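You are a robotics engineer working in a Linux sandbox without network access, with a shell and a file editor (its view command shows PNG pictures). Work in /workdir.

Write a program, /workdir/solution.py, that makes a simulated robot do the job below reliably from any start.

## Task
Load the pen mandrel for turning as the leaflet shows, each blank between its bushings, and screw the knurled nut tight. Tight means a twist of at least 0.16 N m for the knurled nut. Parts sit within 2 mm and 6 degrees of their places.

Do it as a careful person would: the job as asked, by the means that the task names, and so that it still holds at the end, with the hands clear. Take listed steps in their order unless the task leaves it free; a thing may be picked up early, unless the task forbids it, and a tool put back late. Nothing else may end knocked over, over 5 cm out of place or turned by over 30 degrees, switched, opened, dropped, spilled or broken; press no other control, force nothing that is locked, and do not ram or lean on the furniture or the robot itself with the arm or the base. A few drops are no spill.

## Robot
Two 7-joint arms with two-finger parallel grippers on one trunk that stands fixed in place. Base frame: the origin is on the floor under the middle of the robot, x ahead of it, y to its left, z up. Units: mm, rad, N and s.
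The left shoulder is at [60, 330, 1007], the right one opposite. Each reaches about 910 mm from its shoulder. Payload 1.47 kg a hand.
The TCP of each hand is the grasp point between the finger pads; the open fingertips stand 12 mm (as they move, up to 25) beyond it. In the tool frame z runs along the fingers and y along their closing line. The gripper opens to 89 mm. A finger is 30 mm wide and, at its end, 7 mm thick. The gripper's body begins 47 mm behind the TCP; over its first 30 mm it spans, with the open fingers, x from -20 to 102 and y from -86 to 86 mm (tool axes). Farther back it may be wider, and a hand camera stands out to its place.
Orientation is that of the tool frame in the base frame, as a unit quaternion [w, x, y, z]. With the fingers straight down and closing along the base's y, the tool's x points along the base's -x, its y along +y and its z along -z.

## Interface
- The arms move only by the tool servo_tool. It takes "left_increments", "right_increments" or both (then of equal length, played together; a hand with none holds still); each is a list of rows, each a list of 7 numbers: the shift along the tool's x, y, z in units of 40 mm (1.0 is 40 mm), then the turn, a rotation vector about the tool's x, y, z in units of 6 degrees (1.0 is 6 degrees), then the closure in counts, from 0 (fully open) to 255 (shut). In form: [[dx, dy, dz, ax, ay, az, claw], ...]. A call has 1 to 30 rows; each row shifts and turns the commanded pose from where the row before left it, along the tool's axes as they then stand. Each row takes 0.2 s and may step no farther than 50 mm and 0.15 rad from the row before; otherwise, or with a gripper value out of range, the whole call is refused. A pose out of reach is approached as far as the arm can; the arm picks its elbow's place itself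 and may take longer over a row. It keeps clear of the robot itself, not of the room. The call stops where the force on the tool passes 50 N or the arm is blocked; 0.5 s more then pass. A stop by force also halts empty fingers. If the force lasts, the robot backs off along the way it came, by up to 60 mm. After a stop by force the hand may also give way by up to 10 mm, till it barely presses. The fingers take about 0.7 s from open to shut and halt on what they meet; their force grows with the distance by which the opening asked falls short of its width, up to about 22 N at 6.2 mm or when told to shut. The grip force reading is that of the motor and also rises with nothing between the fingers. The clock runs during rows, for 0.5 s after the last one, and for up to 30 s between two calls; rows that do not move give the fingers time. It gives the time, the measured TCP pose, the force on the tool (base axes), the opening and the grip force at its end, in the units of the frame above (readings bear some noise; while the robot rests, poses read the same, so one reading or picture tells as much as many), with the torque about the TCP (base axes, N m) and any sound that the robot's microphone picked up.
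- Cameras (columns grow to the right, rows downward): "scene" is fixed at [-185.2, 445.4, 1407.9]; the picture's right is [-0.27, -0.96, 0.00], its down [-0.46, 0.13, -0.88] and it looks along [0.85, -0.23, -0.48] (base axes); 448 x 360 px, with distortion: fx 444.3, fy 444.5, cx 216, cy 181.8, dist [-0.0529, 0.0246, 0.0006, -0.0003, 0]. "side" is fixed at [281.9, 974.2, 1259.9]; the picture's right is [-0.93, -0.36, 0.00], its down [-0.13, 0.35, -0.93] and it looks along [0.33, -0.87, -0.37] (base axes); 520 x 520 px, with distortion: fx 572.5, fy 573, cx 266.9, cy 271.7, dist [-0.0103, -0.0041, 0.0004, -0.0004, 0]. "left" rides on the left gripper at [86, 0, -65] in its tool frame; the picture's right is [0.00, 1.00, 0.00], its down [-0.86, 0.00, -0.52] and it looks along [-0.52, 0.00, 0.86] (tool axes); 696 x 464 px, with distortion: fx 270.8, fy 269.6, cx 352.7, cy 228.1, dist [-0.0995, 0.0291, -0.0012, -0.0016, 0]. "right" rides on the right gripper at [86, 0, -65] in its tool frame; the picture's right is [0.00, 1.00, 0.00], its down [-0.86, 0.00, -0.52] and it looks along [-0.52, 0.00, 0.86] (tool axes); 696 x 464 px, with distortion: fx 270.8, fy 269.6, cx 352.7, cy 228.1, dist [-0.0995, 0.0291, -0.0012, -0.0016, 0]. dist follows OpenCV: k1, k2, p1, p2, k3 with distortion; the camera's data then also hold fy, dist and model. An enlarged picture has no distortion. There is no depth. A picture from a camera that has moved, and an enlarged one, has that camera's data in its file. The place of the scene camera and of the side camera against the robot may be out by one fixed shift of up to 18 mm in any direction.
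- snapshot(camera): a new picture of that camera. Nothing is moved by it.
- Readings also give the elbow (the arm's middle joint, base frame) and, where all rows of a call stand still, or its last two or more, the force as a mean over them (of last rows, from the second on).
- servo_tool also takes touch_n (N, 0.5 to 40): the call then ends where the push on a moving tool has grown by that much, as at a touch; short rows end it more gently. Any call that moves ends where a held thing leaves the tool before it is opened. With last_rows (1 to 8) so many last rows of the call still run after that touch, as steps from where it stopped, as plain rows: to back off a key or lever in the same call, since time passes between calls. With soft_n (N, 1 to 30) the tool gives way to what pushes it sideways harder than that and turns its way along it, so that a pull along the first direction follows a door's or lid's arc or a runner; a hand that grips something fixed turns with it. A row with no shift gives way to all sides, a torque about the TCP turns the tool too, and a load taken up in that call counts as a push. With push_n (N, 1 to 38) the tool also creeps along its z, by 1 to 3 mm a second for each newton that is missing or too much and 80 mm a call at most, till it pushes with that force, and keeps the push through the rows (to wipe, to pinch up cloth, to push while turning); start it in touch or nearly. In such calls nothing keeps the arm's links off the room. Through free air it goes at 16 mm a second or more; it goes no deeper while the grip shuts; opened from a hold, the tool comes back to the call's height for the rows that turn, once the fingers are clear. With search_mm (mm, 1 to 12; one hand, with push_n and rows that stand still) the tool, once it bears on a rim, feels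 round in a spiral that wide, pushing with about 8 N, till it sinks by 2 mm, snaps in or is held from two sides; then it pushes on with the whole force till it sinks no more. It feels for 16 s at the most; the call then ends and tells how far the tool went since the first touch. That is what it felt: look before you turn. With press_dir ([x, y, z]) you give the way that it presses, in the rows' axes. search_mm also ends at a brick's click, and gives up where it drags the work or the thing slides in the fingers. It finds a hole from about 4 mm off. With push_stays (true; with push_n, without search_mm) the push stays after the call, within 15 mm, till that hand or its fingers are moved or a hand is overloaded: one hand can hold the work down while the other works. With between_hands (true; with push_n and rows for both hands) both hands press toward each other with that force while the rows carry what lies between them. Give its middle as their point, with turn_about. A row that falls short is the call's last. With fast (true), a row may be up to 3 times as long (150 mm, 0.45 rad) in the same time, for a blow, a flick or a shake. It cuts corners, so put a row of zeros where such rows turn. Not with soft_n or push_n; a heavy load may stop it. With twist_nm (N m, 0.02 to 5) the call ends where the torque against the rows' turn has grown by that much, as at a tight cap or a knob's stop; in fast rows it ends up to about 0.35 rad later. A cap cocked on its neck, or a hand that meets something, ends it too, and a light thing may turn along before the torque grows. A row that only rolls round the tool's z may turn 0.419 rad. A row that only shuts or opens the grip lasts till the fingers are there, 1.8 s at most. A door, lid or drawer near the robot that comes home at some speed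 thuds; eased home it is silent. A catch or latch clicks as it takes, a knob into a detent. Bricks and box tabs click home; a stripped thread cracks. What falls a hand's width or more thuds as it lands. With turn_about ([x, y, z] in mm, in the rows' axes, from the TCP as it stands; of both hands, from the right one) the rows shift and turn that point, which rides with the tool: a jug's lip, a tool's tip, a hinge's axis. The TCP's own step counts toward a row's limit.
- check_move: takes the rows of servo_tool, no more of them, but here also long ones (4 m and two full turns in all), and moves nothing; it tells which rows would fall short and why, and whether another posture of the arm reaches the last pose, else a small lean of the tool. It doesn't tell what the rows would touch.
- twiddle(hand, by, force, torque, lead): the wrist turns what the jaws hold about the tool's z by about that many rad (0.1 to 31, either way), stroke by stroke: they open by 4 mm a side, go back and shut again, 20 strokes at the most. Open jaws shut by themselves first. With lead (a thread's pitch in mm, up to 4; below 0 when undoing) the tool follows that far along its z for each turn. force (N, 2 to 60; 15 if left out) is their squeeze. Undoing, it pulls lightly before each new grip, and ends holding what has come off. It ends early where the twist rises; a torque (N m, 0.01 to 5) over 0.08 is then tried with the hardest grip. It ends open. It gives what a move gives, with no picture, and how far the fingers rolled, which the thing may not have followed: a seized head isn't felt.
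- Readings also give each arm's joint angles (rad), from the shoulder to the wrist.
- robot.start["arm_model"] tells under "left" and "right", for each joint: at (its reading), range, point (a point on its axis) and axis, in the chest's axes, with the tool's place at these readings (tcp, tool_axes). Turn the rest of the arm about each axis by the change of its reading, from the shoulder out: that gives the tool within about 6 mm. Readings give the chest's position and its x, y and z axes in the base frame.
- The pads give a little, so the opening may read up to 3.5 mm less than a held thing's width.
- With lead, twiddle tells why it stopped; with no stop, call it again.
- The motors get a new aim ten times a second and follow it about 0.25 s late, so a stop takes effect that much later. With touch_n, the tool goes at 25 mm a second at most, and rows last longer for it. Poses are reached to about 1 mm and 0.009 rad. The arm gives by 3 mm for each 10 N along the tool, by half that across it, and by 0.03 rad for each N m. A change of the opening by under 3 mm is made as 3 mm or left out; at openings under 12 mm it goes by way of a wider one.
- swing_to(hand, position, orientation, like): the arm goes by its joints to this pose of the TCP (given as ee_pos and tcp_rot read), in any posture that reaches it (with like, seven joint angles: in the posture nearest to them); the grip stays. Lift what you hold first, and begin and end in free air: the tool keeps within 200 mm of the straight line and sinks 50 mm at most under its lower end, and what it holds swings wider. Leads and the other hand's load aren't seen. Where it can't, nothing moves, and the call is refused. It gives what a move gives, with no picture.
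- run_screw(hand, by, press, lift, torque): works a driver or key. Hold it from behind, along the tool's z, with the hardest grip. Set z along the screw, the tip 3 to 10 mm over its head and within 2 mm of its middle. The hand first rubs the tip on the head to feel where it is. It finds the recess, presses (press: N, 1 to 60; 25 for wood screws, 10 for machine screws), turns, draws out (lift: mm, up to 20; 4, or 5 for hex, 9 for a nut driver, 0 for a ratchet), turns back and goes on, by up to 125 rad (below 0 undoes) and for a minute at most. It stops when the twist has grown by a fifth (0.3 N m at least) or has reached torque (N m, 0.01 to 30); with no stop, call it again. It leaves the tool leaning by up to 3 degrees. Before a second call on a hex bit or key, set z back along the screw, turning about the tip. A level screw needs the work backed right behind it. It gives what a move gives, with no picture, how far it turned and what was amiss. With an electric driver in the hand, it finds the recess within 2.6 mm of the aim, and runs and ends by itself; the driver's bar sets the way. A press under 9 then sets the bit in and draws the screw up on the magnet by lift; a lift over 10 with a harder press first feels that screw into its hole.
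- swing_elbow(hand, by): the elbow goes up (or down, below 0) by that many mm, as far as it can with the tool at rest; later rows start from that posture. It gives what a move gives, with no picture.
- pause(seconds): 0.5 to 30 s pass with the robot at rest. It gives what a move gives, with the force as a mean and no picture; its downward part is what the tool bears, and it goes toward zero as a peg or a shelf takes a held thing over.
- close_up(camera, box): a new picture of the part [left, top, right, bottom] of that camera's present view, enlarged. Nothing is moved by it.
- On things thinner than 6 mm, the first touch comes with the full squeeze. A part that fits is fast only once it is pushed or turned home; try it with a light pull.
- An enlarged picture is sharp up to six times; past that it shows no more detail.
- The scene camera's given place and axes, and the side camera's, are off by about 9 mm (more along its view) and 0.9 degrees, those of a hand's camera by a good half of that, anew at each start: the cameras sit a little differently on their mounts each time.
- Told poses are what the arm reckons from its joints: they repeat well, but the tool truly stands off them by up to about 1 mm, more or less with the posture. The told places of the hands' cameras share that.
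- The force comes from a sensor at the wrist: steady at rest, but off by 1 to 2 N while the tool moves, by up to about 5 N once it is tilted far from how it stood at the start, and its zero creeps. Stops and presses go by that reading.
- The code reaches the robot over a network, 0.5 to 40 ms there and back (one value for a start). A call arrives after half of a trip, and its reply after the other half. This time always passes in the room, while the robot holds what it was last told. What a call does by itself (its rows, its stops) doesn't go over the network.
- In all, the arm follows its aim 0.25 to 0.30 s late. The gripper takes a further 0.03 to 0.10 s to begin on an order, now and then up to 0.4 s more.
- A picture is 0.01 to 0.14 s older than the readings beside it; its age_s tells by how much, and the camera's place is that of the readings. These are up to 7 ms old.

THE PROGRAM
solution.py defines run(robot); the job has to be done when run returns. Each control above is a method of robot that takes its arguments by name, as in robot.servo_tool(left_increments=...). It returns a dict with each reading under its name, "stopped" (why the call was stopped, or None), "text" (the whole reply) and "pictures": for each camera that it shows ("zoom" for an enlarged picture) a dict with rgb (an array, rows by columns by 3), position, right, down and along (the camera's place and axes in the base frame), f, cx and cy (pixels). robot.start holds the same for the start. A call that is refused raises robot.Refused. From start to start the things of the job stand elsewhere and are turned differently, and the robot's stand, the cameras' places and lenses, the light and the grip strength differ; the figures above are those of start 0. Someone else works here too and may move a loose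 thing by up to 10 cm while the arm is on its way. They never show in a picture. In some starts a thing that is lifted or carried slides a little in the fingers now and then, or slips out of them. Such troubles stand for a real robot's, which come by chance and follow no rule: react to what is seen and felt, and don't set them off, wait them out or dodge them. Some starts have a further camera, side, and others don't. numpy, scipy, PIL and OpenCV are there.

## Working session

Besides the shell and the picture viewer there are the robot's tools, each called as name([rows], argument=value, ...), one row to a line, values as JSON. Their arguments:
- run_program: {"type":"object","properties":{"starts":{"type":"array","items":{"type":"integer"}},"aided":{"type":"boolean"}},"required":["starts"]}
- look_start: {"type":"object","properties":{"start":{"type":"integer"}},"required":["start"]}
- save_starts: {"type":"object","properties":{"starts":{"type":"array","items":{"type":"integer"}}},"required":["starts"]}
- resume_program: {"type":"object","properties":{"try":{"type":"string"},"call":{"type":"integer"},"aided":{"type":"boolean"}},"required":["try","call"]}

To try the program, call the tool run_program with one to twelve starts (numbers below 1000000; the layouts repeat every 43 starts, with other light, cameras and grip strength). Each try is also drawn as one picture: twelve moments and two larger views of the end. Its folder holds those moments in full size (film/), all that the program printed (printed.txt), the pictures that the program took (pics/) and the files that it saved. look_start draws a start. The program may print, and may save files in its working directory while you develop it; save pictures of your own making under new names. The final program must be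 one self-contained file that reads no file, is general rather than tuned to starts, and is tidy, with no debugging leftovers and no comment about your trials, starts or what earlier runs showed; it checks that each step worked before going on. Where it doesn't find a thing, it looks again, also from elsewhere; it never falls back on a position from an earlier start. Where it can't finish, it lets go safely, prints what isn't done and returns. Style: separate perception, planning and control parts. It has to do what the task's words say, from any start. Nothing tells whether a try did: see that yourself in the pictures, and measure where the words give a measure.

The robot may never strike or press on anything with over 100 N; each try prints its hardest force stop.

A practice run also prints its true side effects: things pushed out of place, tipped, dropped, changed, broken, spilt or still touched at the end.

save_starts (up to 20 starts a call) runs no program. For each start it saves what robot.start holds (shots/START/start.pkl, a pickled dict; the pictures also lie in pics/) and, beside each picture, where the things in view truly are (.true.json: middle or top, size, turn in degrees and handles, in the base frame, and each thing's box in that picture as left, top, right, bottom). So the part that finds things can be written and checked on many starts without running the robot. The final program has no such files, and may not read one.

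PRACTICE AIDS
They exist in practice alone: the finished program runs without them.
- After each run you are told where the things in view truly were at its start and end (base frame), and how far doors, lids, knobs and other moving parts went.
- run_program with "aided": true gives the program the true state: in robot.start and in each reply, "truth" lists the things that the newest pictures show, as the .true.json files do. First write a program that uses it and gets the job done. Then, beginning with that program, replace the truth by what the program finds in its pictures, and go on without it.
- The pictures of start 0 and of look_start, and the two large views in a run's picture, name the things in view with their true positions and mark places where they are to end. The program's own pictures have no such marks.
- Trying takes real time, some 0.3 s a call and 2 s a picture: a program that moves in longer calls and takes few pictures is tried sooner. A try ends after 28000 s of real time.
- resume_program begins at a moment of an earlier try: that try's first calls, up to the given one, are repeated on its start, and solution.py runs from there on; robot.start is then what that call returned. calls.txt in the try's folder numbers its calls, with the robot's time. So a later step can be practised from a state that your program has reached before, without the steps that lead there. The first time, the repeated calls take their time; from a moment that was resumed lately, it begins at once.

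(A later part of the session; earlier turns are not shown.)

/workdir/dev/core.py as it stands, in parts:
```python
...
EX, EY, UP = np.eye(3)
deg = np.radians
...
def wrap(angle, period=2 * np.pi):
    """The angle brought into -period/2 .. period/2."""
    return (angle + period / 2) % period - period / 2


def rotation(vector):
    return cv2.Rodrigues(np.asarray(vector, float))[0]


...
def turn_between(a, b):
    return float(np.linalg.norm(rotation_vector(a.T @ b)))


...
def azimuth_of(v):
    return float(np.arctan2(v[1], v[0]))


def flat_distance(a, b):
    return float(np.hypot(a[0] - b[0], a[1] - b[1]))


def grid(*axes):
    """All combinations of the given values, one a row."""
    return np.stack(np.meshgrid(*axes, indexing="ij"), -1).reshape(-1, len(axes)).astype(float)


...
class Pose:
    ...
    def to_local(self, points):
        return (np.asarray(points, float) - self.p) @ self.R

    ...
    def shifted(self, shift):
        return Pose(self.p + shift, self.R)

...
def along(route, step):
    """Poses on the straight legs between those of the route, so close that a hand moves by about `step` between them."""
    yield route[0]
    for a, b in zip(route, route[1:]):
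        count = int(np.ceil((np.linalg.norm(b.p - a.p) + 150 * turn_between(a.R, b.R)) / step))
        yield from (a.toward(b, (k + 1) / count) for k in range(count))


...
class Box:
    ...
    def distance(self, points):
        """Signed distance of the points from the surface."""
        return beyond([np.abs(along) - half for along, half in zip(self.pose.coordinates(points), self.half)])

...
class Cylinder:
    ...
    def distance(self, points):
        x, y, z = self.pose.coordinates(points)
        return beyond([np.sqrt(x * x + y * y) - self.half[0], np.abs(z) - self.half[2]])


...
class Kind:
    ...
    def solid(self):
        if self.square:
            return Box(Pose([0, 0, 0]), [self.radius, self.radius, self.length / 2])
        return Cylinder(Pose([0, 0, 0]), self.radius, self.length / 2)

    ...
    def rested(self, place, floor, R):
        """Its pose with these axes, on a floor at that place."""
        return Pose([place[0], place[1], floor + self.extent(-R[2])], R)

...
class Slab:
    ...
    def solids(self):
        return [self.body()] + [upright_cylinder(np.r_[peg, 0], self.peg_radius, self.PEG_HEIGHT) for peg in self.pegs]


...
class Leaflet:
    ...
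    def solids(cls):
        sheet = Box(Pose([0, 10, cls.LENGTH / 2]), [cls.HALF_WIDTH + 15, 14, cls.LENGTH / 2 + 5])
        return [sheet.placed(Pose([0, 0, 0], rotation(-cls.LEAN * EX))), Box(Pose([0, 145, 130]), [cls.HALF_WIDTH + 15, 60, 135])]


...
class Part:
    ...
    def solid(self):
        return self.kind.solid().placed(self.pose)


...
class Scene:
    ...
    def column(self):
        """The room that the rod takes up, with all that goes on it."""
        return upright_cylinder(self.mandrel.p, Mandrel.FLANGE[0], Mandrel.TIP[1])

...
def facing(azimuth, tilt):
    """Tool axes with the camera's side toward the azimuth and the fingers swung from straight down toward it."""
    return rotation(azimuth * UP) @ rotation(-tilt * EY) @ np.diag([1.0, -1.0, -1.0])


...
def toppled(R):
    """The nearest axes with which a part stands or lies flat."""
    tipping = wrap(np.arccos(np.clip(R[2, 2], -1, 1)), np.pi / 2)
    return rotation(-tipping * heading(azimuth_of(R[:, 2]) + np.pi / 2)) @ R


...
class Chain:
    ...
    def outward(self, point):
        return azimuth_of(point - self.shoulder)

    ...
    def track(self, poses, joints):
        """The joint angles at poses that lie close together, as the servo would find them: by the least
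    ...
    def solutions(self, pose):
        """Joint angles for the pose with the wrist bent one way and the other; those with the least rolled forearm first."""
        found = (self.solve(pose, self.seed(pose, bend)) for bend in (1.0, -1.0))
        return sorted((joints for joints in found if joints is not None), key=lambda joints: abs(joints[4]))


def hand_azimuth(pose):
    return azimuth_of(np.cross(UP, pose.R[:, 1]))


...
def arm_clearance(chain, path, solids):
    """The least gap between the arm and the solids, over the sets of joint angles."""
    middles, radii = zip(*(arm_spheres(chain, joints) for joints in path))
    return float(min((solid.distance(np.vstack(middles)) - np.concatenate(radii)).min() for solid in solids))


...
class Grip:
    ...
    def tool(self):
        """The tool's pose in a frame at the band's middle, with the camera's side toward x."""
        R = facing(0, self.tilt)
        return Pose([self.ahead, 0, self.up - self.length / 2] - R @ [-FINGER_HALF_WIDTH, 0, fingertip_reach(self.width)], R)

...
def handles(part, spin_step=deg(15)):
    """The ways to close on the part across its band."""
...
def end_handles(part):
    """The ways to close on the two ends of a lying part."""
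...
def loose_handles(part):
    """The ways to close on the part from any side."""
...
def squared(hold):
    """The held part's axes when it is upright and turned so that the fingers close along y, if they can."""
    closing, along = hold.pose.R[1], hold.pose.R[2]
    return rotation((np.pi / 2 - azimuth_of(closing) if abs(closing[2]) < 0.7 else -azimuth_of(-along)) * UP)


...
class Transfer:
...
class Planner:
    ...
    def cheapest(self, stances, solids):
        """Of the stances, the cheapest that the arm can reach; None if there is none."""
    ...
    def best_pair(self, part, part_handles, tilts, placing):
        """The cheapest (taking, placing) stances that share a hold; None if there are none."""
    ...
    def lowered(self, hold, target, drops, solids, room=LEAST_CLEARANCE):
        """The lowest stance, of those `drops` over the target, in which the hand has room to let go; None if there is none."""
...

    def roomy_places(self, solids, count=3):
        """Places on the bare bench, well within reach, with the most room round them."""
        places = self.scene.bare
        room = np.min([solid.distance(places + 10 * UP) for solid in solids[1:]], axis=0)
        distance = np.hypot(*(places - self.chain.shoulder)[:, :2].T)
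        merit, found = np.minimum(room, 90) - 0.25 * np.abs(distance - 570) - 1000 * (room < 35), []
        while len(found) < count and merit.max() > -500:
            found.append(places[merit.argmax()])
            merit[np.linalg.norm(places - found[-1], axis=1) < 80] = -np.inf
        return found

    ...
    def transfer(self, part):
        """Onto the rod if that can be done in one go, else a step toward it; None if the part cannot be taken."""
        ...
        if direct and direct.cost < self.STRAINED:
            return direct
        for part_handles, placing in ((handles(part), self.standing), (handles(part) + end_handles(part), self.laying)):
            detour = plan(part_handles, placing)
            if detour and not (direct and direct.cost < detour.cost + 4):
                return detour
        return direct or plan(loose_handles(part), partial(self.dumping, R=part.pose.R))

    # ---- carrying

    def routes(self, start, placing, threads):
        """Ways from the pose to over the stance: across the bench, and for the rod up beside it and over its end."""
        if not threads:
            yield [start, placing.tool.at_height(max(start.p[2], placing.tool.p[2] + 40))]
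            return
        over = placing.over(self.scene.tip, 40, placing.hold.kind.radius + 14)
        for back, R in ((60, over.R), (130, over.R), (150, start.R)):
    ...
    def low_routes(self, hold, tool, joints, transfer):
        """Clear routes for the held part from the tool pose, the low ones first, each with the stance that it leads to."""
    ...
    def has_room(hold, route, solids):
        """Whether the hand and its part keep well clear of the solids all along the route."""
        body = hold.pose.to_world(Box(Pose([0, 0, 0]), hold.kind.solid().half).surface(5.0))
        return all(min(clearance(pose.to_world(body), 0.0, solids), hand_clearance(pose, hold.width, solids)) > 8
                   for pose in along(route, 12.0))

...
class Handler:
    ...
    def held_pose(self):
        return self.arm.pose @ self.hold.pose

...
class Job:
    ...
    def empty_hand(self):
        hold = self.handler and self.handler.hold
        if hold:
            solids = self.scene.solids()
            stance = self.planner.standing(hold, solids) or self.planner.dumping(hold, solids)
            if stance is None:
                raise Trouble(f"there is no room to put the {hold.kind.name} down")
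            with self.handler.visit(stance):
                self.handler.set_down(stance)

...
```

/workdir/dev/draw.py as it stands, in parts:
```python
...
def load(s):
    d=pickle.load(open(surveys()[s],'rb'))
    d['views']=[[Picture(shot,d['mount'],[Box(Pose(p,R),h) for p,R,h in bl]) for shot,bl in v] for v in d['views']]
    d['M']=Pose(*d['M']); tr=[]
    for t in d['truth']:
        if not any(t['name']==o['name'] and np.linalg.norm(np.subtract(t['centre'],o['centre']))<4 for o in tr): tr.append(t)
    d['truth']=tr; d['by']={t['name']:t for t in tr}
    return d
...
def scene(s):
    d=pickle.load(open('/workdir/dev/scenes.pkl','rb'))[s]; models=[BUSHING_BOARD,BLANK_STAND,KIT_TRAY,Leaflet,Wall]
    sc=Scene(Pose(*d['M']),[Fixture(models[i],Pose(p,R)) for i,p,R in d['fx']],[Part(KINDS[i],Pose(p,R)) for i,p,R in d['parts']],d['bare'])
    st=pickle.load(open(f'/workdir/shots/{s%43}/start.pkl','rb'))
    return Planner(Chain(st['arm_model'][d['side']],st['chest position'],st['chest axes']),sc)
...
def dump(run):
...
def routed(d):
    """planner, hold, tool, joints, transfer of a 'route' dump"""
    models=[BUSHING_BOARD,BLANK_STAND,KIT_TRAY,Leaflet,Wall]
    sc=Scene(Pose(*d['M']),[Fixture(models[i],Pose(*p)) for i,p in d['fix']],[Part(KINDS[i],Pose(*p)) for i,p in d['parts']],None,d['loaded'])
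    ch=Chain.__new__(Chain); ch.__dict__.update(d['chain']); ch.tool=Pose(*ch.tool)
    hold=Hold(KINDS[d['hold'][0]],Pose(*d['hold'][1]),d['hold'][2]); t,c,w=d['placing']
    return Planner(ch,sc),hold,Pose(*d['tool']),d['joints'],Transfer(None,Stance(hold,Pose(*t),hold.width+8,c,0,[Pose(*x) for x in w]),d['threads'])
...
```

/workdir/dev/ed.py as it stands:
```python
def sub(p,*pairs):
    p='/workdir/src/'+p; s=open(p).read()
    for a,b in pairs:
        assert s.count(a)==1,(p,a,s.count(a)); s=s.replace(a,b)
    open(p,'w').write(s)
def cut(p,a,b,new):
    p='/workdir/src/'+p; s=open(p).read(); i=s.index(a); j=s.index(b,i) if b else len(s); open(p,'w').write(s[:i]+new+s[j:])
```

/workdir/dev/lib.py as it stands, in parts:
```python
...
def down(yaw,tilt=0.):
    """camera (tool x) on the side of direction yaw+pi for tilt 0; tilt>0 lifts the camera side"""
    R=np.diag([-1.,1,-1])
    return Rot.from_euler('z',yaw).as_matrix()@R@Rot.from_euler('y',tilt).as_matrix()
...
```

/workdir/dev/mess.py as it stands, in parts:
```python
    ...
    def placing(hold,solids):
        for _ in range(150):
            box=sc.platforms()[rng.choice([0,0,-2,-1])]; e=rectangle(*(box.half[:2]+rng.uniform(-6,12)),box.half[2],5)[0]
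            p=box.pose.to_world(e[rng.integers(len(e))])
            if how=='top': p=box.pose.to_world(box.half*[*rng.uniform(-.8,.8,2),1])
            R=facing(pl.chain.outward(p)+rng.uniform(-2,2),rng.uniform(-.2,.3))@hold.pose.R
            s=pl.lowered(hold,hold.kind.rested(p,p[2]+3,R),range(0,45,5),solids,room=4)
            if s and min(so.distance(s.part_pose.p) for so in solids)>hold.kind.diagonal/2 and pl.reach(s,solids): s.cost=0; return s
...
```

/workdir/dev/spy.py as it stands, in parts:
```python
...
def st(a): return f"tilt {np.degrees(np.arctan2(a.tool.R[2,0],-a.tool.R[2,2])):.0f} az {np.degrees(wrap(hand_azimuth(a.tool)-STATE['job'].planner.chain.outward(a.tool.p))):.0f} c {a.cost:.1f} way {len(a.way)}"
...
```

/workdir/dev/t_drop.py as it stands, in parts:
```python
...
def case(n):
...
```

```bash
cd /workdir/dev && cat > t_why.py <<'EOF'
from draw import *
for r in sorted(glob.glob('/workdir/runs/0[34]*/dump.pkl')):
    D=[d for d in pickle.load(open(r,'rb')) if d['tag']=='route']
    for d in D:
        try: pl,hold,tool,joints,t=routed(d)
        except Exception as e: continue
        if t.threads and len(sys.argv)<2 or (not t.threads and len(sys.argv)>1): continue
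        if next(pl.low_routes(hold,tool,joints,t),None): 
            if not t.threads: print(r.split('/')[3],hold.kind.name,'low')
            continue
        sol=pl.scene.solids(); ob=sol+[pl.scene.column()]; out=''
        for lift in (20,35,55,80,110,150):
            for route in pl.routes(tool.shifted(lift*UP),t.placing,t.threads):
                path=pl.chain.track(along([tool,*route,*t.placing.way[::-1]],25.),joints)
                out+=f" {lift}:{'R' if pl.has_room(hold,route[:3],ob) else '-'}{'n' if path is None else 'j' if np.abs(np.diff(path,axis=0)).max()>.35 else 'c' if arm_clearance(pl.chain,path[2:],sol)<20 else 'S'}"
        tl=lambda p: np.degrees(np.arctan2(p.R[2,0],-p.R[2,2]))
        print(r.split('/')[3],hold.kind.name,f'across {flat_distance(tool.p,t.placing.tool.p):.0f} turn {np.degrees(turn_between(tool.R,t.placing.tool.R)):.0f} tilt {tl(tool):.0f}->{tl(t.placing.tool):.0f} az {np.degrees(wrap(hand_azimuth(tool)-pl.chain.outward(tool.p))):.0f}->{np.degrees(wrap(hand_azimuth(t.placing.tool)-pl.chain.outward(t.placing.tool.p))):.0f} d {flat_distance(tool.p,pl.chain.shoulder):.0f}',out,flush=True)
EOF
(python3 t_why.py > /tmp/w0.txt &  python3 t_why.py 1 > /tmp/w1.txt; wait); cat /tmp/w0.txt; cut -c1-230 /tmp/w1.txt
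```

```text
036_start309 spacer low
038_start313 steel bushing across 189 turn 15 tilt -0->-0 az 49->14 d 538  20:-S 35:-S 55:-S 80:-S 110:-S 150:RS
038_start314 spacer across 240 turn 30 tilt -0->0 az -2->7 d 659  20:-S 35:-S 55:-S 80:-S 110:-S 150:-S
038_start314 spacer across 233 turn 135 tilt -0->0 az -107->7 d 650  20:-S 35:-S 55:-S 80:-S 110:-S 150:-S
039_start315 long blank across 180 turn 53 tilt 56->10 az 95->53 d 658  20:-S 35:-S 55:-S 80:-S 110:-S 150:-S
039_start315 knurled nut across 155 turn 99 tilt 62->-7 az 10->-53 d 520  20:-S 35:-S 55:-S 80:-S 110:-S 150:-j
039_start315 brass bushing across 70 turn 66 tilt 62->-2 az 23->-2 d 450  20:Rj 35:Rj 55:Rn 80:Rn 110:Rn 150:Rn
039_start315 short blank across 330 turn 70 tilt 56->14 az 22->-46 d 834  20:-c 35:-c 55:-S 80:-S 110:-S 150:-S
039_start315 spacer across 169 turn 84 tilt 62->8 az 48->95 d 395  20:Rn 35:Rn 55:Rn 80:Rn 110:Rn 150:Rn
039_start315 black bushing across 32 turn 50 tilt 62->12 az 13->9 d 475  20:Rj 35:Rj 55:Rj 80:Rn 110:Rn 150:Rn
039_start315 steel bushing across 123 turn 75 tilt 62->3 az 17->70 d 430  20:Rn 35:Rn 55:Rn 80:Rn 110:Rn 150:Rn
039_start315 spacer across 279 turn 30 tilt -0->-0 az -4->-10 d 635  20:-c 35:-c 55:-c 80:-S 110:-S 150:-S
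039_start315 steel bushing low
039_start316 long blank low
039_start316 knurled nut across 279 turn 91 tilt 62->-28 az 3->16 d 587  20:-S 35:-S 55:-S 80:-S 110:-n 150:-n
039_start316 knurled nut low
039_start316 brass bushing across 217 turn 76 tilt 62->-0 az 3->-30 d 514  20:-c 35:-S 55:-S 80:-S 110:-S 150:-S
039_start316 short blank across 231 turn 53 tilt 56->14 az 15->39 d 779  20:-S 35:-S 55:-S 80:-S 110:-S 150:-S
039_start316 spacer low
039_start316 spacer across 329 turn 79 tilt 62->3 az 23->101 d 439  20:-n 35:-n 55:-n 80:-n 110:-n 150:-n
039_start316 steel bushing across 280 turn 84 tilt 62->-5 az 14->-22 d 483  20:-n 35:-n 55:-n 80:-n 110:-n 150:-n
039_start316 spacer across 356 turn 60 tilt -12->-12 az -83->-55 d 676  20:-c 35:-c 55:-S 80:-S 110:-S 150:-S
039_start316 brass bushing across 234 turn 53 tilt 0->0 az 54->7 d 683  20:-c 35:-c 55:-c 80:-S 110:-S 150:-S
039_start316 knurled nut across 57 turn 145 tilt 62->-13 az 1->-136 d 558  20:Rn 35:Rn 55:Rn 80:Rn 110:Rn 150:Rn
039_start317 long blank across 440 turn 105 tilt 62->9 az 22->-114 d 536  20:-n 35:Rn 55:Rn 80:Rn 110:Rn 150:Rn
039_start317 knurled nut across 298 turn 129 tilt 62->-28 az -7->-86 d 609  20:-S 35:-S 55:-S 80:-S 110:-S 150:-S
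039_start317 brass bushing across 42 turn 41 tilt 56->16 az 48->43 d 590  20:Rn 35:Rn 55:Rn 80:Rn 110:Rn 150:Rn
039_start317 short blank across 98 turn 49 tilt 56->9 az 28->3 d 563  20:Rj 35:Rj 55:Rj 80:Rj 110:Rj 150:RS
039_start317 spacer low
039_start317 spacer across 172 turn 80 tilt 62->12 az 22->-56 d 488  20:-j 35:-S 55:-S 80:-j 110:Rj 150:Rj
039_start317 black bushing across 231 turn 75 tilt 62->2 az 5->-23 d 570  20:-S 35:-S 55:-S 80:-S 110:-S 150:-S
039_start317 steel bushing low
039_start317 steel bushing low
039_start318 long blank low
039_start318 knurled nut across 216 turn 91 tilt 62->-28 az 9->16 d 540  20:-n 35:-n 55:-n 80:Rj 110:Rj 150:Rn
039_start318 brass bushing across 89 turn 88 tilt 62->-9 az -9->54 d 473  20:-j 35:-j 55:-j 80:-j 110:-n 150:RS
039_start318 short blank across 423 turn 117 tilt 56->-7 az 8->80 d 774  20:-c 35:-c 55:-S 80:-S 110:-S 150:-S
039_start318 spacer low
039_start318 spacer across 264 turn 66 tilt 56->5 az 48->72 d 691  20:-c 35:-c 55:-c 80:-S 110:-S 150:-S
039_start318 black bushing across 98 turn 55 tilt 56->3 az -4->11 d 494  20:-S 35:-S 55:-S 80:-S 110:-S 150:Rj
039_start318 steel bushing across 122 turn 71 tilt 62->13 az 16->82 d 458  20:Rn 35:Rn 55:Rn 80:Rn 110:Rn 150:Rn
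039_start318 brass bushing low
039_start318 black bushing across 212 turn 86 tilt -12->63 az 39->11 d 608  20:-S 35:-S 55:-j 80:-j 110:-j 150:-j
040_start320 long blank low
040_start323 spacer low
041_start323 spacer low
041_start323 spacer across 365 turn 15 tilt 0->0 az -23->-7 d 700  20:-c 35:-c 55:-S 80:-S 110:-S 150:RS
041_start324 long blank across 371 turn 121 tilt 65->-25 az 6->65 d 688  20:-S 35:-S 55:-S 80:-S 110:-S 150:-S
043_start325 spacer across 223 turn 90 tilt -0->0 az -126->-14 d 611  20:-c 35:-c 55:-c 80:-S 110:-S 150:-S
043_start326 short blank low
043_start326 short blank low
036_start306 spacer across 81 turn 135 tilt 45->45 az 91->-43 d 680  20:-n 20:-n 20:-n 35:-n 35:-n 35:-n 55:-n 55:-n 55:-n 80:-n 80:-n 80:-S 110:-n 110:-n 110:-j 150:-S 150:-n 150:-j
038_start311 long blank across 122 turn 34 tilt 45->45 az -71->-43 d 699  20:-S 20:-S 20:-S 35:-S 35:-S 35:-S 55:-S 55:-S 55:-S 80:-S 80:-S 80:-S 110:-S 110:-S 110:-S 150:-S 150:-S 150:-S
038_start311 brass bushing across 100 turn 112 tilt -0->90 az -128->-60 d 524  20:-c 20:-c 20:-S 35:-c 35:-c 35:-S 55:-c 55:-c 55:RS 80:-S 80:-S 80:RS 110:-S 110:-S 110:RS 150:RS 150:RS 150:RS
038_start311 spacer across 104 turn 75 tilt 56->56 az 76->2 d 695  20:-n 20:-n 20:-j 35:-n 35:-n 35:-j 55:-n 55:-n 55:-j 80:-n 80:-n 80:-j 110:-n 110:-n 110:-j 150:-n 150:-n 150:-j
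038_start312 spacer across 79 turn 15 tilt 56->56 az -16->2 d 517  20:-j 20:-j 20:-j 35:Rj 35:Rj 35:Rj 55:Rj 55:Rj 55:Rj 80:Rj 80:Rj 80:Rj 110:Rj 110:Rj 110:Rj 150:Rj 150:Rj 150:Rj
038_start313 spacer across 141 turn 45 tilt 56->56 az 7->-44 d 719  20:-S 20:-S 20:-S 35:-S 35:-S 35:-S 55:-j 55:-S 55:-S 80:-j 80:-S 80:-S 110:-S 110:-S 110:-S 150:-S 150:-S 150:-S
038_start314 long blank across 175 turn 8 tilt 45->45 az -36->-44 d 661  20:-S 20:-S 20:-S 35:-S 35:-S 35:-S 55:-S 55:-S 55:-S 80:-S 80:-S 80:-S 110:-S 110:-S 110:-S 150:-S 150:-S 150:-S
039_start315 steel bushing across 164 turn 149 tilt -0->90 az -72->79 d 574  20:-n 20:-n 20:-c 35:-n 35:-n 35:-c 55:-n 55:-c 55:-S 80:-S 80:-S 80:-S 110:-S 110:-j 110:-S 150:-j 150:-S 150:-S
039_start315 long blank across 110 turn 102 tilt -10->80 az -15->49 d 583  20:-S 20:-S 20:-c 35:-S 35:-S 35:-c 55:-S 55:-S 55:-c 80:-S 80:-S 80:-S 110:-S 110:-S 110:-S 150:-S 150:-S 150:-S
039_start315 brass bushing across 169 turn 140 tilt -0->90 az -180->-60 d 473  20:-n 20:-n 20:Rn 35:-n 35:Rn 35:Rn 55:Rn 55:Rn 55:Rn 80:Rn 80:Rn 80:Rn 110:Rn 110:Rn 110:Rn 150:RS 150:Rn 150:Rn
039_start315 black bushing across 182 turn 121 tilt 0->90 az -155->-60 d 411  20:-n 20:-n 20:-n 35:-n 35:-n 35:Rn 55:-n 55:Rn 55:Rn 80:Rn 80:Rn 80:Rn 110:RS 110:Rn 110:Rn 150:RS 150:RS 150:Rn
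039_start316 short blank across 48 turn 143 tilt -20->70 az -168->-45 d 549  20:-n 20:-n 20:-n 35:-n 35:-n 35:-n 55:-n 55:-n 55:-n 80:-n 80:-n 80:-n 110:-S 110:-n 110:-n 150:-S 150:-S 150:-n
039_start317 spacer across 57 turn 135 tilt 0->90 az 72->-58 d 572  20:-n 20:-n 20:-S 35:-n 35:-n 35:-S 55:-n 55:-n 55:-S 80:-n 80:-n 80:-S 110:-j 110:-j 110:-S 150:Rj 150:Rj 150:RS
039_start318 long blank across 225 turn 155 tilt -28->62 az -169->-44 d 673  20:-c 20:-S 20:-n 35:-S 35:-S 35:-n 55:-S 55:-S 55:-n 80:-S 80:-S 80:-n 110:-S 110:-S 110:-n 150:-S 150:-S 150:-n
040_start323 long blank across 118 turn 177 tilt -28->62 az 170->-7 d 705  20:-n 20:-n 20:-n 35:-n 35:-n 35:-n 55:-n 55:Rn 55:-n 80:-n 80:Rn 80:-n 110:-n 110:Rn 110:-n 150:-n 150:Rn 150:-n
040_start324 long blank across 93 turn 41 tilt 62->62 az 5->-44 d 636  20:-S 20:-S 20:-S 35:-S 35:-S 35:-S 55:-S 55:-S 55:-S 80:-S 80:-S 80:-S 110:-S 110:-S 110:-S 150:-S 150:-S 150:-S
041_start324 long blank across 92 turn 41 tilt 62->62 az 5->-44 d 636  20:-S 20:-S 20:-S 35:-S 35:-S 35:-S 55:-S 55:-S 55:-S 80:-S 80:-S 80:-S 110:-S 110:-S 110:-S 150:-S 150:-S 150:-S
043_start327 long blank across 108 turn 2 tilt 62->62 az -31->-44 d 590  20:-S 20:-S 20:-S 35:-S 35:-S 35:-S 55:-S 55:-S 55:-S 80:-S 80:-S 80:-S 110:-S 110:-S 110:-S 150:-S 150:RS 150:RS
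043_start328 long blank across 85 turn 70 tilt 45->45 az 33->-43 d 656  20:-n 20:-n 20:-n 35:-n 35:-n 35:-n 55:-n 55:-n 55:-n 80:-n 80:-n 80:-n 110:-S 110:-n 110:-n 150:-j 150:-j 150:-n
043_start328 long blank across 148 turn 134 tilt -10->80 az -154->-44 d 730  20:-c 20:-c 20:-n 35:-S 35:-c 35:-n 55:-S 55:-S 55:-n 80:-S 80:-S 80:-n 110:-S 110:-S 110:-n 150:-S 150:-S 150:-n
043_start330 long blank across 113 turn 76 tilt 62->62 az -74->-8 d 579  20:-n 20:-n 20:-S 35:-n 35:-n 35:-S 55:-n 55:-n 55:-S 80:-n 80:-n 80:-S 110:-S 110:-S 110:-S 150:RS 150:RS 150:RS
```

```bash
cd /workdir/dev && cat > t_drop2.py <<'EOF'
from t_drop import *
def low(pl,st):
    p=pl.chain.track(along([*st.way,st.tool],25),st.joints); return pl.chain.solutions(st.tool)[0] if p is None else p[-1]
for n in range(int(sys.argv[1]),int(sys.argv[2]),2):
    s,pl,part,txt=case(n); t0=time.time(); steps=[]; sc=pl.scene; cost=0
    for k in range(5):
        t=pl.transfer(part)
        if not t: break
        sc.parts.remove(part)
        r=next(pl.low_routes(t.taking.hold,t.taking.tool,low(pl,t.taking),t),[None])[0]
        steps.append(('r' if t.threads else 'b')+('H' if r is None else 'L')+f'{t.cost:.1f}')
        if t.threads: break
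        q=t.placing.part_pose; part.pose=part.kind.rested(q.p,pl.scene.bench,toppled(q.R)); sc.parts.append(part)
    print(n,'OK' if t and t.threads else 'FAIL',len(steps),'sq' if part.kind.square else 'round',' '.join(steps),f'{time.time()-t0:.0f}s',flush=True)
EOF
cat > sum_drop.py <<'EOF'
import sys,collections,re
L=[l.split() for f in sys.argv[1:] for l in open(f)]
c=collections.Counter((l[3],s[:2]) for l in L for s in l[4:-1])
print(len(L),'fails',[l[0] for l in L if l[1]!='OK'],'steps',collections.Counter(l[2] for l in L),dict(sorted(c.items())),'final cost',sum(float(l[-2][2:]) for l in L if l[1]=='OK')/len(L))
EOF
export OMP_NUM_THREADS=1 OPENBLAS_NUM_THREADS=1; (timeout 560 python3 t_drop2.py 0 80 > /tmp/a0.txt &  timeout 560 python3 t_drop2.py 1 80 > /tmp/a1.txt; wait); python3 sum_drop.py /tmp/a0.txt /tmp/a1.txt
```

```text
80 fails [] steps Counter({'1': 55, '2': 23, '3': 2}) {('round', 'bH'): 15, ('round', 'bL'): 8, ('round', 'rH'): 10, ('round', 'rL'): 48, ('sq', 'bH'): 3, ('sq', 'bL'): 1, ('sq', 'rH'): 10, ('sq', 'rL'): 12} final cost 2.1925
```

```bash
cd /workdir/dev && cat > /tmp/e2.py <<'EOF'
import sys; sys.path.insert(0,'/workdir/dev')
from ed import *
cut('44_planner.py','    def roomy_places(','    # ---- carrying','''    def roomy_places(self, solids, origin, count=3):
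        """Places on the bare bench with much room round them, well within reach, and by choice not far from
        the origin nor on the other side of the rod."""
        places, rod = self.scene.bare, self.scene.tip
        room = np.min([solid.distance(places + 10 * UP) for solid in solids[1:]], axis=0)
        from_shoulder, from_origin, from_rod = (np.hypot(*(places - point)[:, :2].T) for point in (self.chain.shoulder, origin, rod))
        by_the_rod = flat_distance(origin, rod) + from_rod - from_origin
        merit = np.minimum(room, 90) - 0.25 * np.abs(from_shoulder - 570) - 0.1 * from_origin + 0.4 * np.minimum(by_the_rod, 90)
        merit[room < 35], found = -np.inf, []
        while len(found) < count and merit.max() > -np.inf:
            found.append(places[merit.argmax()])
            merit[np.linalg.norm(places - found[-1], axis=1) < 80] = -np.inf
        return found

    def setting_down(self, hold, solids, origin, attitudes, drops):
        """The best stance in which to leave the part that comes from `origin` on the bench, with one of
        these sets of axes turned about the vertical at will; None if there is none."""
        kind = hold.kind
        for place in self.roomy_places(solids, origin):
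            stances = []
            for R, yaw in product(attitudes, np.arange(0, 2 * np.pi, deg(30))):
                part = Part(kind, kind.rested(place, self.scene.bench, rotation(yaw * UP) @ R))
                stance = self.lowered(hold, part.pose, drops, solids)
                if stance:
                    next_turn = abs(wrap(azimuth_of(part.axis) - self.chain.outward(place))) * np.sin(part.lean)
                    stance.cost += 0.8 * stance.drop + 0.8 * next_turn * (not kind.reversible) + 8 * abs(wrap(part.lean, np.pi / 2))
                    stances.append(stance)
            best = self.cheapest(stances, solids)
            if best or not stances:
                return best
        return None

    def standing(self, hold, solids, origin):
        return self.setting_down(hold, solids, origin, [squared(hold)], self.DROPS)

    def laying(self, hold, solids, origin):
        """A round part may be let go a little short of lying flat."""
        leans = deg([90] if hold.kind.square else [90, 105])
        attitudes = [rotation(lean * EY) @ rotation(turn * UP) @ squared(hold) for lean, turn in grid(leans, [0, np.pi])]
        return self.setting_down(hold, solids, origin, attitudes, self.DROPS)

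    def dumping(self, hold, solids, origin, R=None):
        """Anyhow: with these axes of the part, or else with the fingers pointing down."""
        return self.setting_down(hold, solids, origin, [facing(0, deg(20)) @ hold.pose.R if R is None else R], range(0, 40, 3))

    def transfer(self, part):
        """Onto the rod if that can be done in one go, else a step toward it; None if the part cannot be taken."""
        def to_bench(part_handles, placing):
            pair = self.best_pair(part, part_handles, self.OTHER_TILTS, partial(placing, origin=part.pose.p))
            return pair and Transfer(*pair, threads=False)

        pair = self.best_pair(part, handles(part), self.THREADING_TILTS, self.threading)
        direct = pair and Transfer(*pair, threads=True)
        if direct and direct.cost < self.STRAINED:
            return direct
        for part_handles, placing in ((handles(part), self.standing), (handles(part) + end_handles(part), self.laying)):
            detour = to_bench(part_handles, placing)
            if detour and not (direct and direct.cost < detour.cost + 4):
                return detour
        return direct or to_bench(loose_handles(part), partial(self.dumping, R=part.pose.R))

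''')
sub('60_job.py',('''            solids = self.scene.solids()
            stance = self.planner.standing(hold, solids) or self.planner.dumping(hold, solids)
''','''            solids, origin = self.scene.solids(), self.handler.held_pose.p
            stance = self.planner.standing(hold, solids, origin) or self.planner.dumping(hold, solids, origin)
'''))
EOF
python3 /tmp/e2.py && ./build.sh dev/spy.py; grep -n "standing\|dumping\|laying" *.py | grep -v core.py; export OMP_NUM_THREADS=1 OPENBLAS_NUM_THREADS=1; (timeout 560 python3 t_drop2.py 0 80 > /tmp/b0.txt &  timeout 560 python3 t_drop2.py 1 80 > /tmp/b1.txt; wait); python3 sum_drop.py /tmp/b0.txt /tmp/b1.txt
```

```text
mess.py:7:        for placing in (pl.laying,lambda hold,so: pl.setting_down(hold,so,[rotation(deg(l)*EY)@rotation(t*UP)@squared(hold) for l in (180,170) for t in (0,np.pi)],pl.DROPS)):
80 fails [] steps Counter({'1': 55, '2': 23, '3': 2}) {('round', 'bH'): 16, ('round', 'bL'): 7, ('round', 'rH'): 11, ('round', 'rL'): 47, ('sq', 'bH'): 3, ('sq', 'bL'): 1, ('sq', 'rH'): 10, ('sq', 'rL'): 12} final cost 2.3325
```

```bash
cd /workdir/dev && cat > t_drop3.py <<'EOF'
from t_drop import *
def low(pl,st):
    p=pl.chain.track(along([*st.way,st.tool],25),st.joints); return pl.chain.solutions(st.tool)[0] if p is None else p[-1]
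for n in map(int,sys.argv[1:]):
    s,pl,part,txt=case(n); sc=pl.scene; t=pl.transfer(part); sc.parts.remove(part); hold,tool,joints=t.taking.hold,t.taking.tool,low(pl,t.taking)
    sol=pl.scene.solids(); ob=sol+[pl.scene.column()]; out=''
    for lift in (20,35,55,80,110):
        for route in pl.routes(tool.shifted(lift*UP),t.placing,t.threads):
            path=pl.chain.track(along([tool,*route,*t.placing.way[::-1]],25.),joints)
            bad=[i-len(ob) if i>12 else i for i,o in enumerate(ob) if not pl.has_room(hold,route[:3],[o])]
            out+=f" {lift}:{bad if lift in(55,110) else len(bad)}{'n' if path is None else 'j' if np.abs(np.diff(path,axis=0)).max()>.35 else 'c' if arm_clearance(pl.chain,path[2:],sol)<20 else 'S'}"
    tl=lambda p: np.degrees(np.arctan2(p.R[2,0],-p.R[2,2]))
    print(n,hold.kind.name[:6],sc.mandrel.to_local(tool.p)[:2].round(),sc.mandrel.to_local(t.placing.tool.p)[:2].round(),f'turn {np.degrees(turn_between(tool.R,t.placing.tool.R)):.0f} tilt {tl(tool):.0f}->{tl(t.placing.tool):.0f} az {np.degrees(wrap(hand_azimuth(tool)-pl.chain.outward(tool.p))):.0f}->{np.degrees(wrap(hand_azimuth(t.placing.tool)-pl.chain.outward(t.placing.tool.p))):.0f}',out,flush=True)
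EOF
export OMP_NUM_THREADS=1 OPENBLAS_NUM_THREADS=1; (python3 t_drop3.py $(grep "round bH" /tmp/b0.txt | cut -d' ' -f1) & python3 t_drop3.py $(grep "round bH" /tmp/b1.txt | cut -d' ' -f1); wait)
```

```text
0 black  [-34.  25.] [ -96. -136.] turn 145 tilt 45->-0 az -62->70  20:3S 35:2S 55:[7, 8, 9, -1]S 80:4S 110:[9, -1]S
15 black  [ -35. -188.] [211. -84.] turn 177 tilt 62->-13 az 19->-137  20:0n 35:0n 55:[]n 80:0n 110:[]n
27 black  [47. 14.] [210. -66.] turn 56 tilt 45->-0 az 91->73  20:1S 35:1S 55:[-1]S 80:1S 110:[-1]S
30 steel  [-60.  22.] [-135.   83.] turn 151 tilt 62->-13 az 3->137  20:0n 35:0n 55:[]n 80:0n 110:[]n
32 steel  [-71. -89.] [ -67. -146.] turn 145 tilt 62->-13 az -0->-137  20:0n 35:0n 55:[]n 80:0n 110:[]n
38 brass  [-146.  -49.] [-225.  131.] turn 101 tilt 45->-0 az -69->7  20:2S 35:2S 55:[8, 9]S 80:2S 110:[8, 9]S
31 knurle [42. 17.] [286.  16.] turn 109 tilt 62->-13 az 30->138  20:2n 35:2n 55:[7, -1]n 80:3n 110:[9, -1]n
46 knurle [-48.  11.] [-156.   80.] turn 137 tilt 45->-0 az -46->75  20:1S 35:1S 55:[-1]S 80:1S 110:[-1]S
33 brass  [-81.  40.] [ -84. -136.] turn 28 tilt -0->0 az -11->12  20:3S 35:1S 55:[-1]S 80:1S 110:[-1]S
53 spacer [41. 63.] [242. -62.] turn 55 tilt -0->0 az 22->-14  20:2S 35:1S 55:[-1]S 80:1S 110:[-1]S
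66 knurle [-33. -88.] [210. -82.] turn 96 tilt -25->65 az 55->43  20:4c 35:2c 55:[9, -1]S 80:2S 110:[-1]S
57 black  [-41.  62.] [-228.  120.] turn 150 tilt 0->0 az -145->47  20:2n 35:1n 55:[10]n 80:1n 110:[10]n
70 brass  [-107.  -12.] [-241.  162.] turn 90 tilt 0->-0 az -65->4  20:8S 35:5S 55:[4, 8, 9, -1]S 80:4S 110:[4, 8, 9, -1]S
74 knurle [-45. -12.] [-134.   32.] turn 94 tilt 62->-13 az -70->-138  20:6S 35:6S 55:[4, 7, 9, 10, 11, -1]S 80:5S 110:[9, -1]S
78 brass  [-82. -98.] [242. -77.] turn 104 tilt 12->0 az -150->-14  20:5S 35:2S 55:[-4, -1]S 80:1S 110:[-1]S
```

```bash
cd /workdir && cp dev/src_v4/44_planner.py dev/src_v4/60_job.py src/ && dev/build.sh && which black ruff autopep8 flake8 pyflakes pylint pycodestyle 2>/dev/null; python3 -c "import pyflakes" ; python3 --version; awk 'length>120' solution.py | wc -l; for f in src/*.py; do awk -v f=$(basename $f) 'length>120{print f":"FNR": "$0}' $f; done | sed 's/:  */: /'
```

```text
Python 3.13.15
63
10_geometry.py:103: """Poses on the straight legs between those of the route, so close that a hand moves by about `step` between them."""
20_models.py:106: curves += [segment((x, y, z0), (x, y, z1), count) for x, y in grid([-radius, radius], [-radius, radius])]
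20_models.py:118: BRASS_BUSHING = Kind("brass bushing", BRASS, ((5.1, 0, 2), (5.7, 2, 7), (8.5, 7, 19), (5.7, 19, 24), (5.1, 24, 26)), 4.3,
20_models.py:122: LONG_BLANK = Kind("long blank", RED_WOOD, ((11, 0, 58),), 6.1, ((6.4, 0), (6.05, 0.3), (6.05, 57.7), (6.4, 58)), (0, 58), square=True)
20_models.py:123: SHORT_BLANK = Kind("short blank", PALE_WOOD, ((11, 0, 48),), 6.1, ((6.4, 0), (6.05, 0.3), (6.05, 47.7), (6.4, 48)), (0, 48), square=True)
20_models.py:125: ((7.5, 0), (4.3, 0), (12.1, 4), (12.8, 4.8), (12.8, 14.2), (12.1, 15), (4.35, 15)), (4, 15), reversible=False)
20_models.py:146: curves = [rectangle(*cls.BASE, -0.5, 3 * step), circle(*cls.FLANGE, round(50 / step)), circle(*cls.TIP, round(40 / step))]
20_models.py:192: return [sheet.placed(Pose([0, 0, 0], rotation(-cls.LEAN * EX))), Box(Pose([0, 145, 130]), [cls.HALF_WIDTH + 15, 60, 135])]
20_models.py:291: solids += [upright_cylinder(foot, *size) for size in (Mandrel.FLANGE, Mandrel.COLLAR, (Mandrel.ROD_RADIUS, Mandrel.TIP[1]))]
20_models.py:314: knuckle, elbow = np.array([0, side * (gap + 11), tip - 49]), np.array([0, side * (51 + 0.75 * gap), tip - 76 - 0.3 * gap])
20_models.py:331: lines = (((15, 6.7, -37), (15, 6.7, -3), 24), ((14.5, 2.2, -0.9), (14.5, 6, -0.9), 8), ((11, 0, -0.3), (-11, 0, -0.3), 16),
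20_models.py:334: return joined(segment((origin + a) * [1, side, 1], (origin + b) * [1, side, 1], count) for a, b, count in lines for side in (-1, 1))
20_models.py:339: rings = [Box.between([-18, -48, -48], [18, 48, -47]).surface(8.0), Box.between([-59, -17, -122], [-34, 17, -86]).surface(7.0),
20_models.py:342: half_x, half_y, corner = (np.interp(-z, [50, 85, 160], sizes) for sizes in ([22, 28, 38], [54, 54, 41], [10, 16, 34]))
20_models.py:346: rings.append(flat + corner * np.sign(flat) * (np.abs(flat) > np.array([half_x, half_y, corner + 1]) - corner - 1e-6) + z * UP)
30_pictures.py:168: update = np.linalg.solve(slopes.T @ (w[:, None] * slopes) + np.eye(6), slopes.T @ (w * gaps) - change / freedom)
30_pictures.py:194: return cv2.filter2D(image.astype(np.float32), -1, (kernel / kernel.sum()).astype(np.float32), borderType=cv2.BORDER_CONSTANT)
32_mandrel.py:20: vote += ndimage.gaussian_filter(wood ** 2 * np.clip(wood - middle + 0.2, 0, 0.7) * np.clip(around + 0.2, 0, 1), 4 / step)
32_mandrel.py:74: return np.concatenate([misfit(picture, x[4:], points, pose.to_world(Mandrel.LANDMARKS)) / 0.3 for picture, pose in sightings]
32_mandrel.py:78: x = least_squares(residuals, np.r_[first.p, first.yaw, np.zeros(6)], loss="soft_l1", x_scale=[1, 1, 1, .01] + [1] * 3 + [.005] * 3).x
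34_bench.py:62: """Where on the plan a thing can be: on the plate or within `overhang` of its left end, and not behind the leaflet."""
34_bench.py:104: guess, merit = survey.best_match(area * np.where(seen, wood, 0.4), deg(np.arange(0, 180, 5)), template, np.hypot(*slab.half) + 20)
34_bench.py:122: pose, merit = survey.best_match(paper * (survey.plan.local[..., 1] > -30), span(deg(44), deg(2)), template, Leaflet.HALF_WIDTH + 40)
36_parts.py:88: merit = self.on_bench * np.max([weight * blobs(self.survey.highlights(kind.shade, lift, 80 if kind.square else 38), *sizes)
38_checks.py:31: crowds = [KDTree(points).query_ball_point(points, 1.6, return_length=True) for points in (pixels + offsets[:, None] * normals, pixels)]
38_checks.py:42: within = cv2.fillConvexPoly(np.zeros(picture.rgb.shape[:2], np.uint8), cv2.convexHull(pixels.round().astype(np.int32)), 1)
38_checks.py:87: pose, score = search(model, poses, [picture], grid(span(2.4, 0.3), np.arange(-3.5, 14, 0.3)) @ [sideways, UP], step=0.7)
40_kinematics.py:8: WRIST_BACK, WRIST_ASIDE, WRIST_REACH = 247.0, 76.0, 645.0   # from the TCP along and across the tool; from the shoulder
40_kinematics.py:42: """The least change of the joints toward the pose, each drawn to zero by `pull`, and how far off the pose they are."""
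40_kinematics.py:72: if error > 0.01 or (np.abs(joints[:, None] - self.limits).min(1) < self.MARGIN / 2).any() or joints[3] < self.MARGIN[3]:
40_kinematics.py:78: """Joint angles for the pose with the wrist bent one way and the other; those with the least rolled forearm first."""
40_kinematics.py:88: """A tool pose whose camera is at that distance from the target, looking `slant` off straight down toward the azimuth."""
42_grips.py:16: return [(np.vstack([box.surface(step) for box in boxes]), room) for boxes, step, room in groups] + [(body_points(), 3.5)]
42_grips.py:57: return np.vstack([flange, (flange[1] + points[5]) / 2, wrist, forearm, points[3]]), np.repeat([45, 48, 62, 70], [5, 9, 5, 1])
42_grips.py:80: return Pose([self.ahead, 0, self.up - self.length / 2] - R @ [-FINGER_HALF_WIDTH, 0, fingertip_reach(self.width)], R)
42_grips.py:86: across, behind = ahead * np.cos(self.tilt) + up * np.sin(self.tilt), up * np.cos(self.tilt) - ahead * np.sin(self.tilt)
42_grips.py:93: return 0.8 * max(0.0, wanted - self.contact) + 0.1 * abs(self.up - foot) + 0.02 * abs(self.ahead) + 0.1 * off_centre
42_grips.py:125: found += [Handle(held, frame @ yawed([0, 0, 0], spin), 2 * kind.radius, kind.band[1] - kind.band[0]) for spin in spins]
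42_grips.py:133: return [Handle(part, Pose(part.pose.p, np.stack([side * across, side * part.axis, np.cross(across, part.axis)], 1)), kind.length, face)
44_planner.py:63: LIFTS = ((20, 35, 55), (80, 110))              # heights by which a part may be lifted to cross the bench: good, fair
44_planner.py:81: """Straight down; off the rod also with the fingers first swung away from the robot, which brings the wrist nearer."""
44_planner.py:92: if not postures or any(hand_clearance(stance.tool.shifted(lift * UP), stance.opening, solids) < 0 for lift in (20, 45, 75, 110)):
44_planner.py:99: if travel.max() < 1.6 and room > 3 and all(hand_clearance(pose, stance.opening, solids) > 8 for pose in along(way, 50.0) if detours):
44_planner.py:101: stance.cost += 2.0 * max(0.0, travel.max() - 1.0) + 2.0 * max(0.0, 0.7 - path[:, 3].min()) + 0.2 * max(0.0, 20 - room) + 0.5 * detours
44_planner.py:122: places, costs = handle.frame.to_world([grip.tool.p for grip in options]), np.array([grip.cost for grip in options])
44_planner.py:125: fingers = np.vstack([finger_points(opening), finger_points(handle.length if handle.loose else handle.width)]) @ R.T
44_planner.py:138: cost = fitting[best] + 0.25 * (16 - play) + 1.2 * max(0, GOOD_CLEARANCE - room) + self.awkwardness(tool) + self.ill_repute(tool)
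44_planner.py:140: stances.append(Stance(hold, tool, opening, cost + handle.loose * 0.2 * (handle.width - handle.length)))
44_planner.py:149: return sum(6.0 for other in self.failures if np.linalg.norm(other.p - tool.p) < 30 and turn_between(other.R, tool.R) < deg(25))
44_planner.py:170: if goal and taking.cost + goal.cost < best[0] and self.reach(taking, solids) and taking.cost + goal.cost < best[0]:
44_planner.py:177: """The lowest stance, of those `drops` over the target, in which the hand has room to let go; None if there is none."""
44_planner.py:240: stance.cost += 0.8 * stance.drop + 0.8 * next_turn * (not kind.reversible) + 8 * abs(wrap(part.lean, np.pi / 2))
44_planner.py:253: attitudes = [rotation(lean * EY) @ rotation(turn * UP) @ squared(hold) for lean, turn in grid(leans, [0, np.pi])]
44_planner.py:288: """Clear routes for the held part from the tool pose, the low ones first, each with the stance that it leads to."""
44_planner.py:309: """Whether the arm, from these joint angles, gets along the route well clear of the solids and with no quick turn of a joint."""
44_planner.py:311: return path is not None and np.abs(np.diff(path, axis=0)).max() < 0.35 and arm_clearance(self.chain, path[2:], solids) > 20
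50_control.py:56: rows.append([*(axes.T @ shift / count / self.ROW_SHIFT).tolist(), *(spin / count / self.ROW_TURN).tolist(), self.claw])
50_control.py:93: """To a pose high in free air with the elbow up, if need be by way of a relaxed posture; True if the arm got there."""
50_control.py:155: view = dict(self.lens, rgb=np.zeros((1, 1, 3)), position=camera.p, **dict(zip(("right", "down", "along"), camera.R.T)))
52_observer.py:45: picture, fingers, tool = Picture(arm.close_up(arm.pose.to_world([0, 0, 8]), 2.2).shot), Fingers(arm.opening), arm.pose
52_observer.py:97: if self.stand(planner, (viewpoint(place, 390 / np.cos(slant + more), outward + share * aside, slant + more + deg(25), slant + more)
54_handler.py:89: """Looks at the part, brings its pose up to date and closes on it; False if the stance does not suit that pose."""
54_handler.py:128: routes = ((route, placing) for route, placing in routes if arm.can_follow(*route, placing.tool, *placing.way[::-1]))Traceback (most recent call last):
  File "<string>", line 1, in <module>
    import pyflakes
ModuleNotFoundError: No module named 'pyflakes'
```

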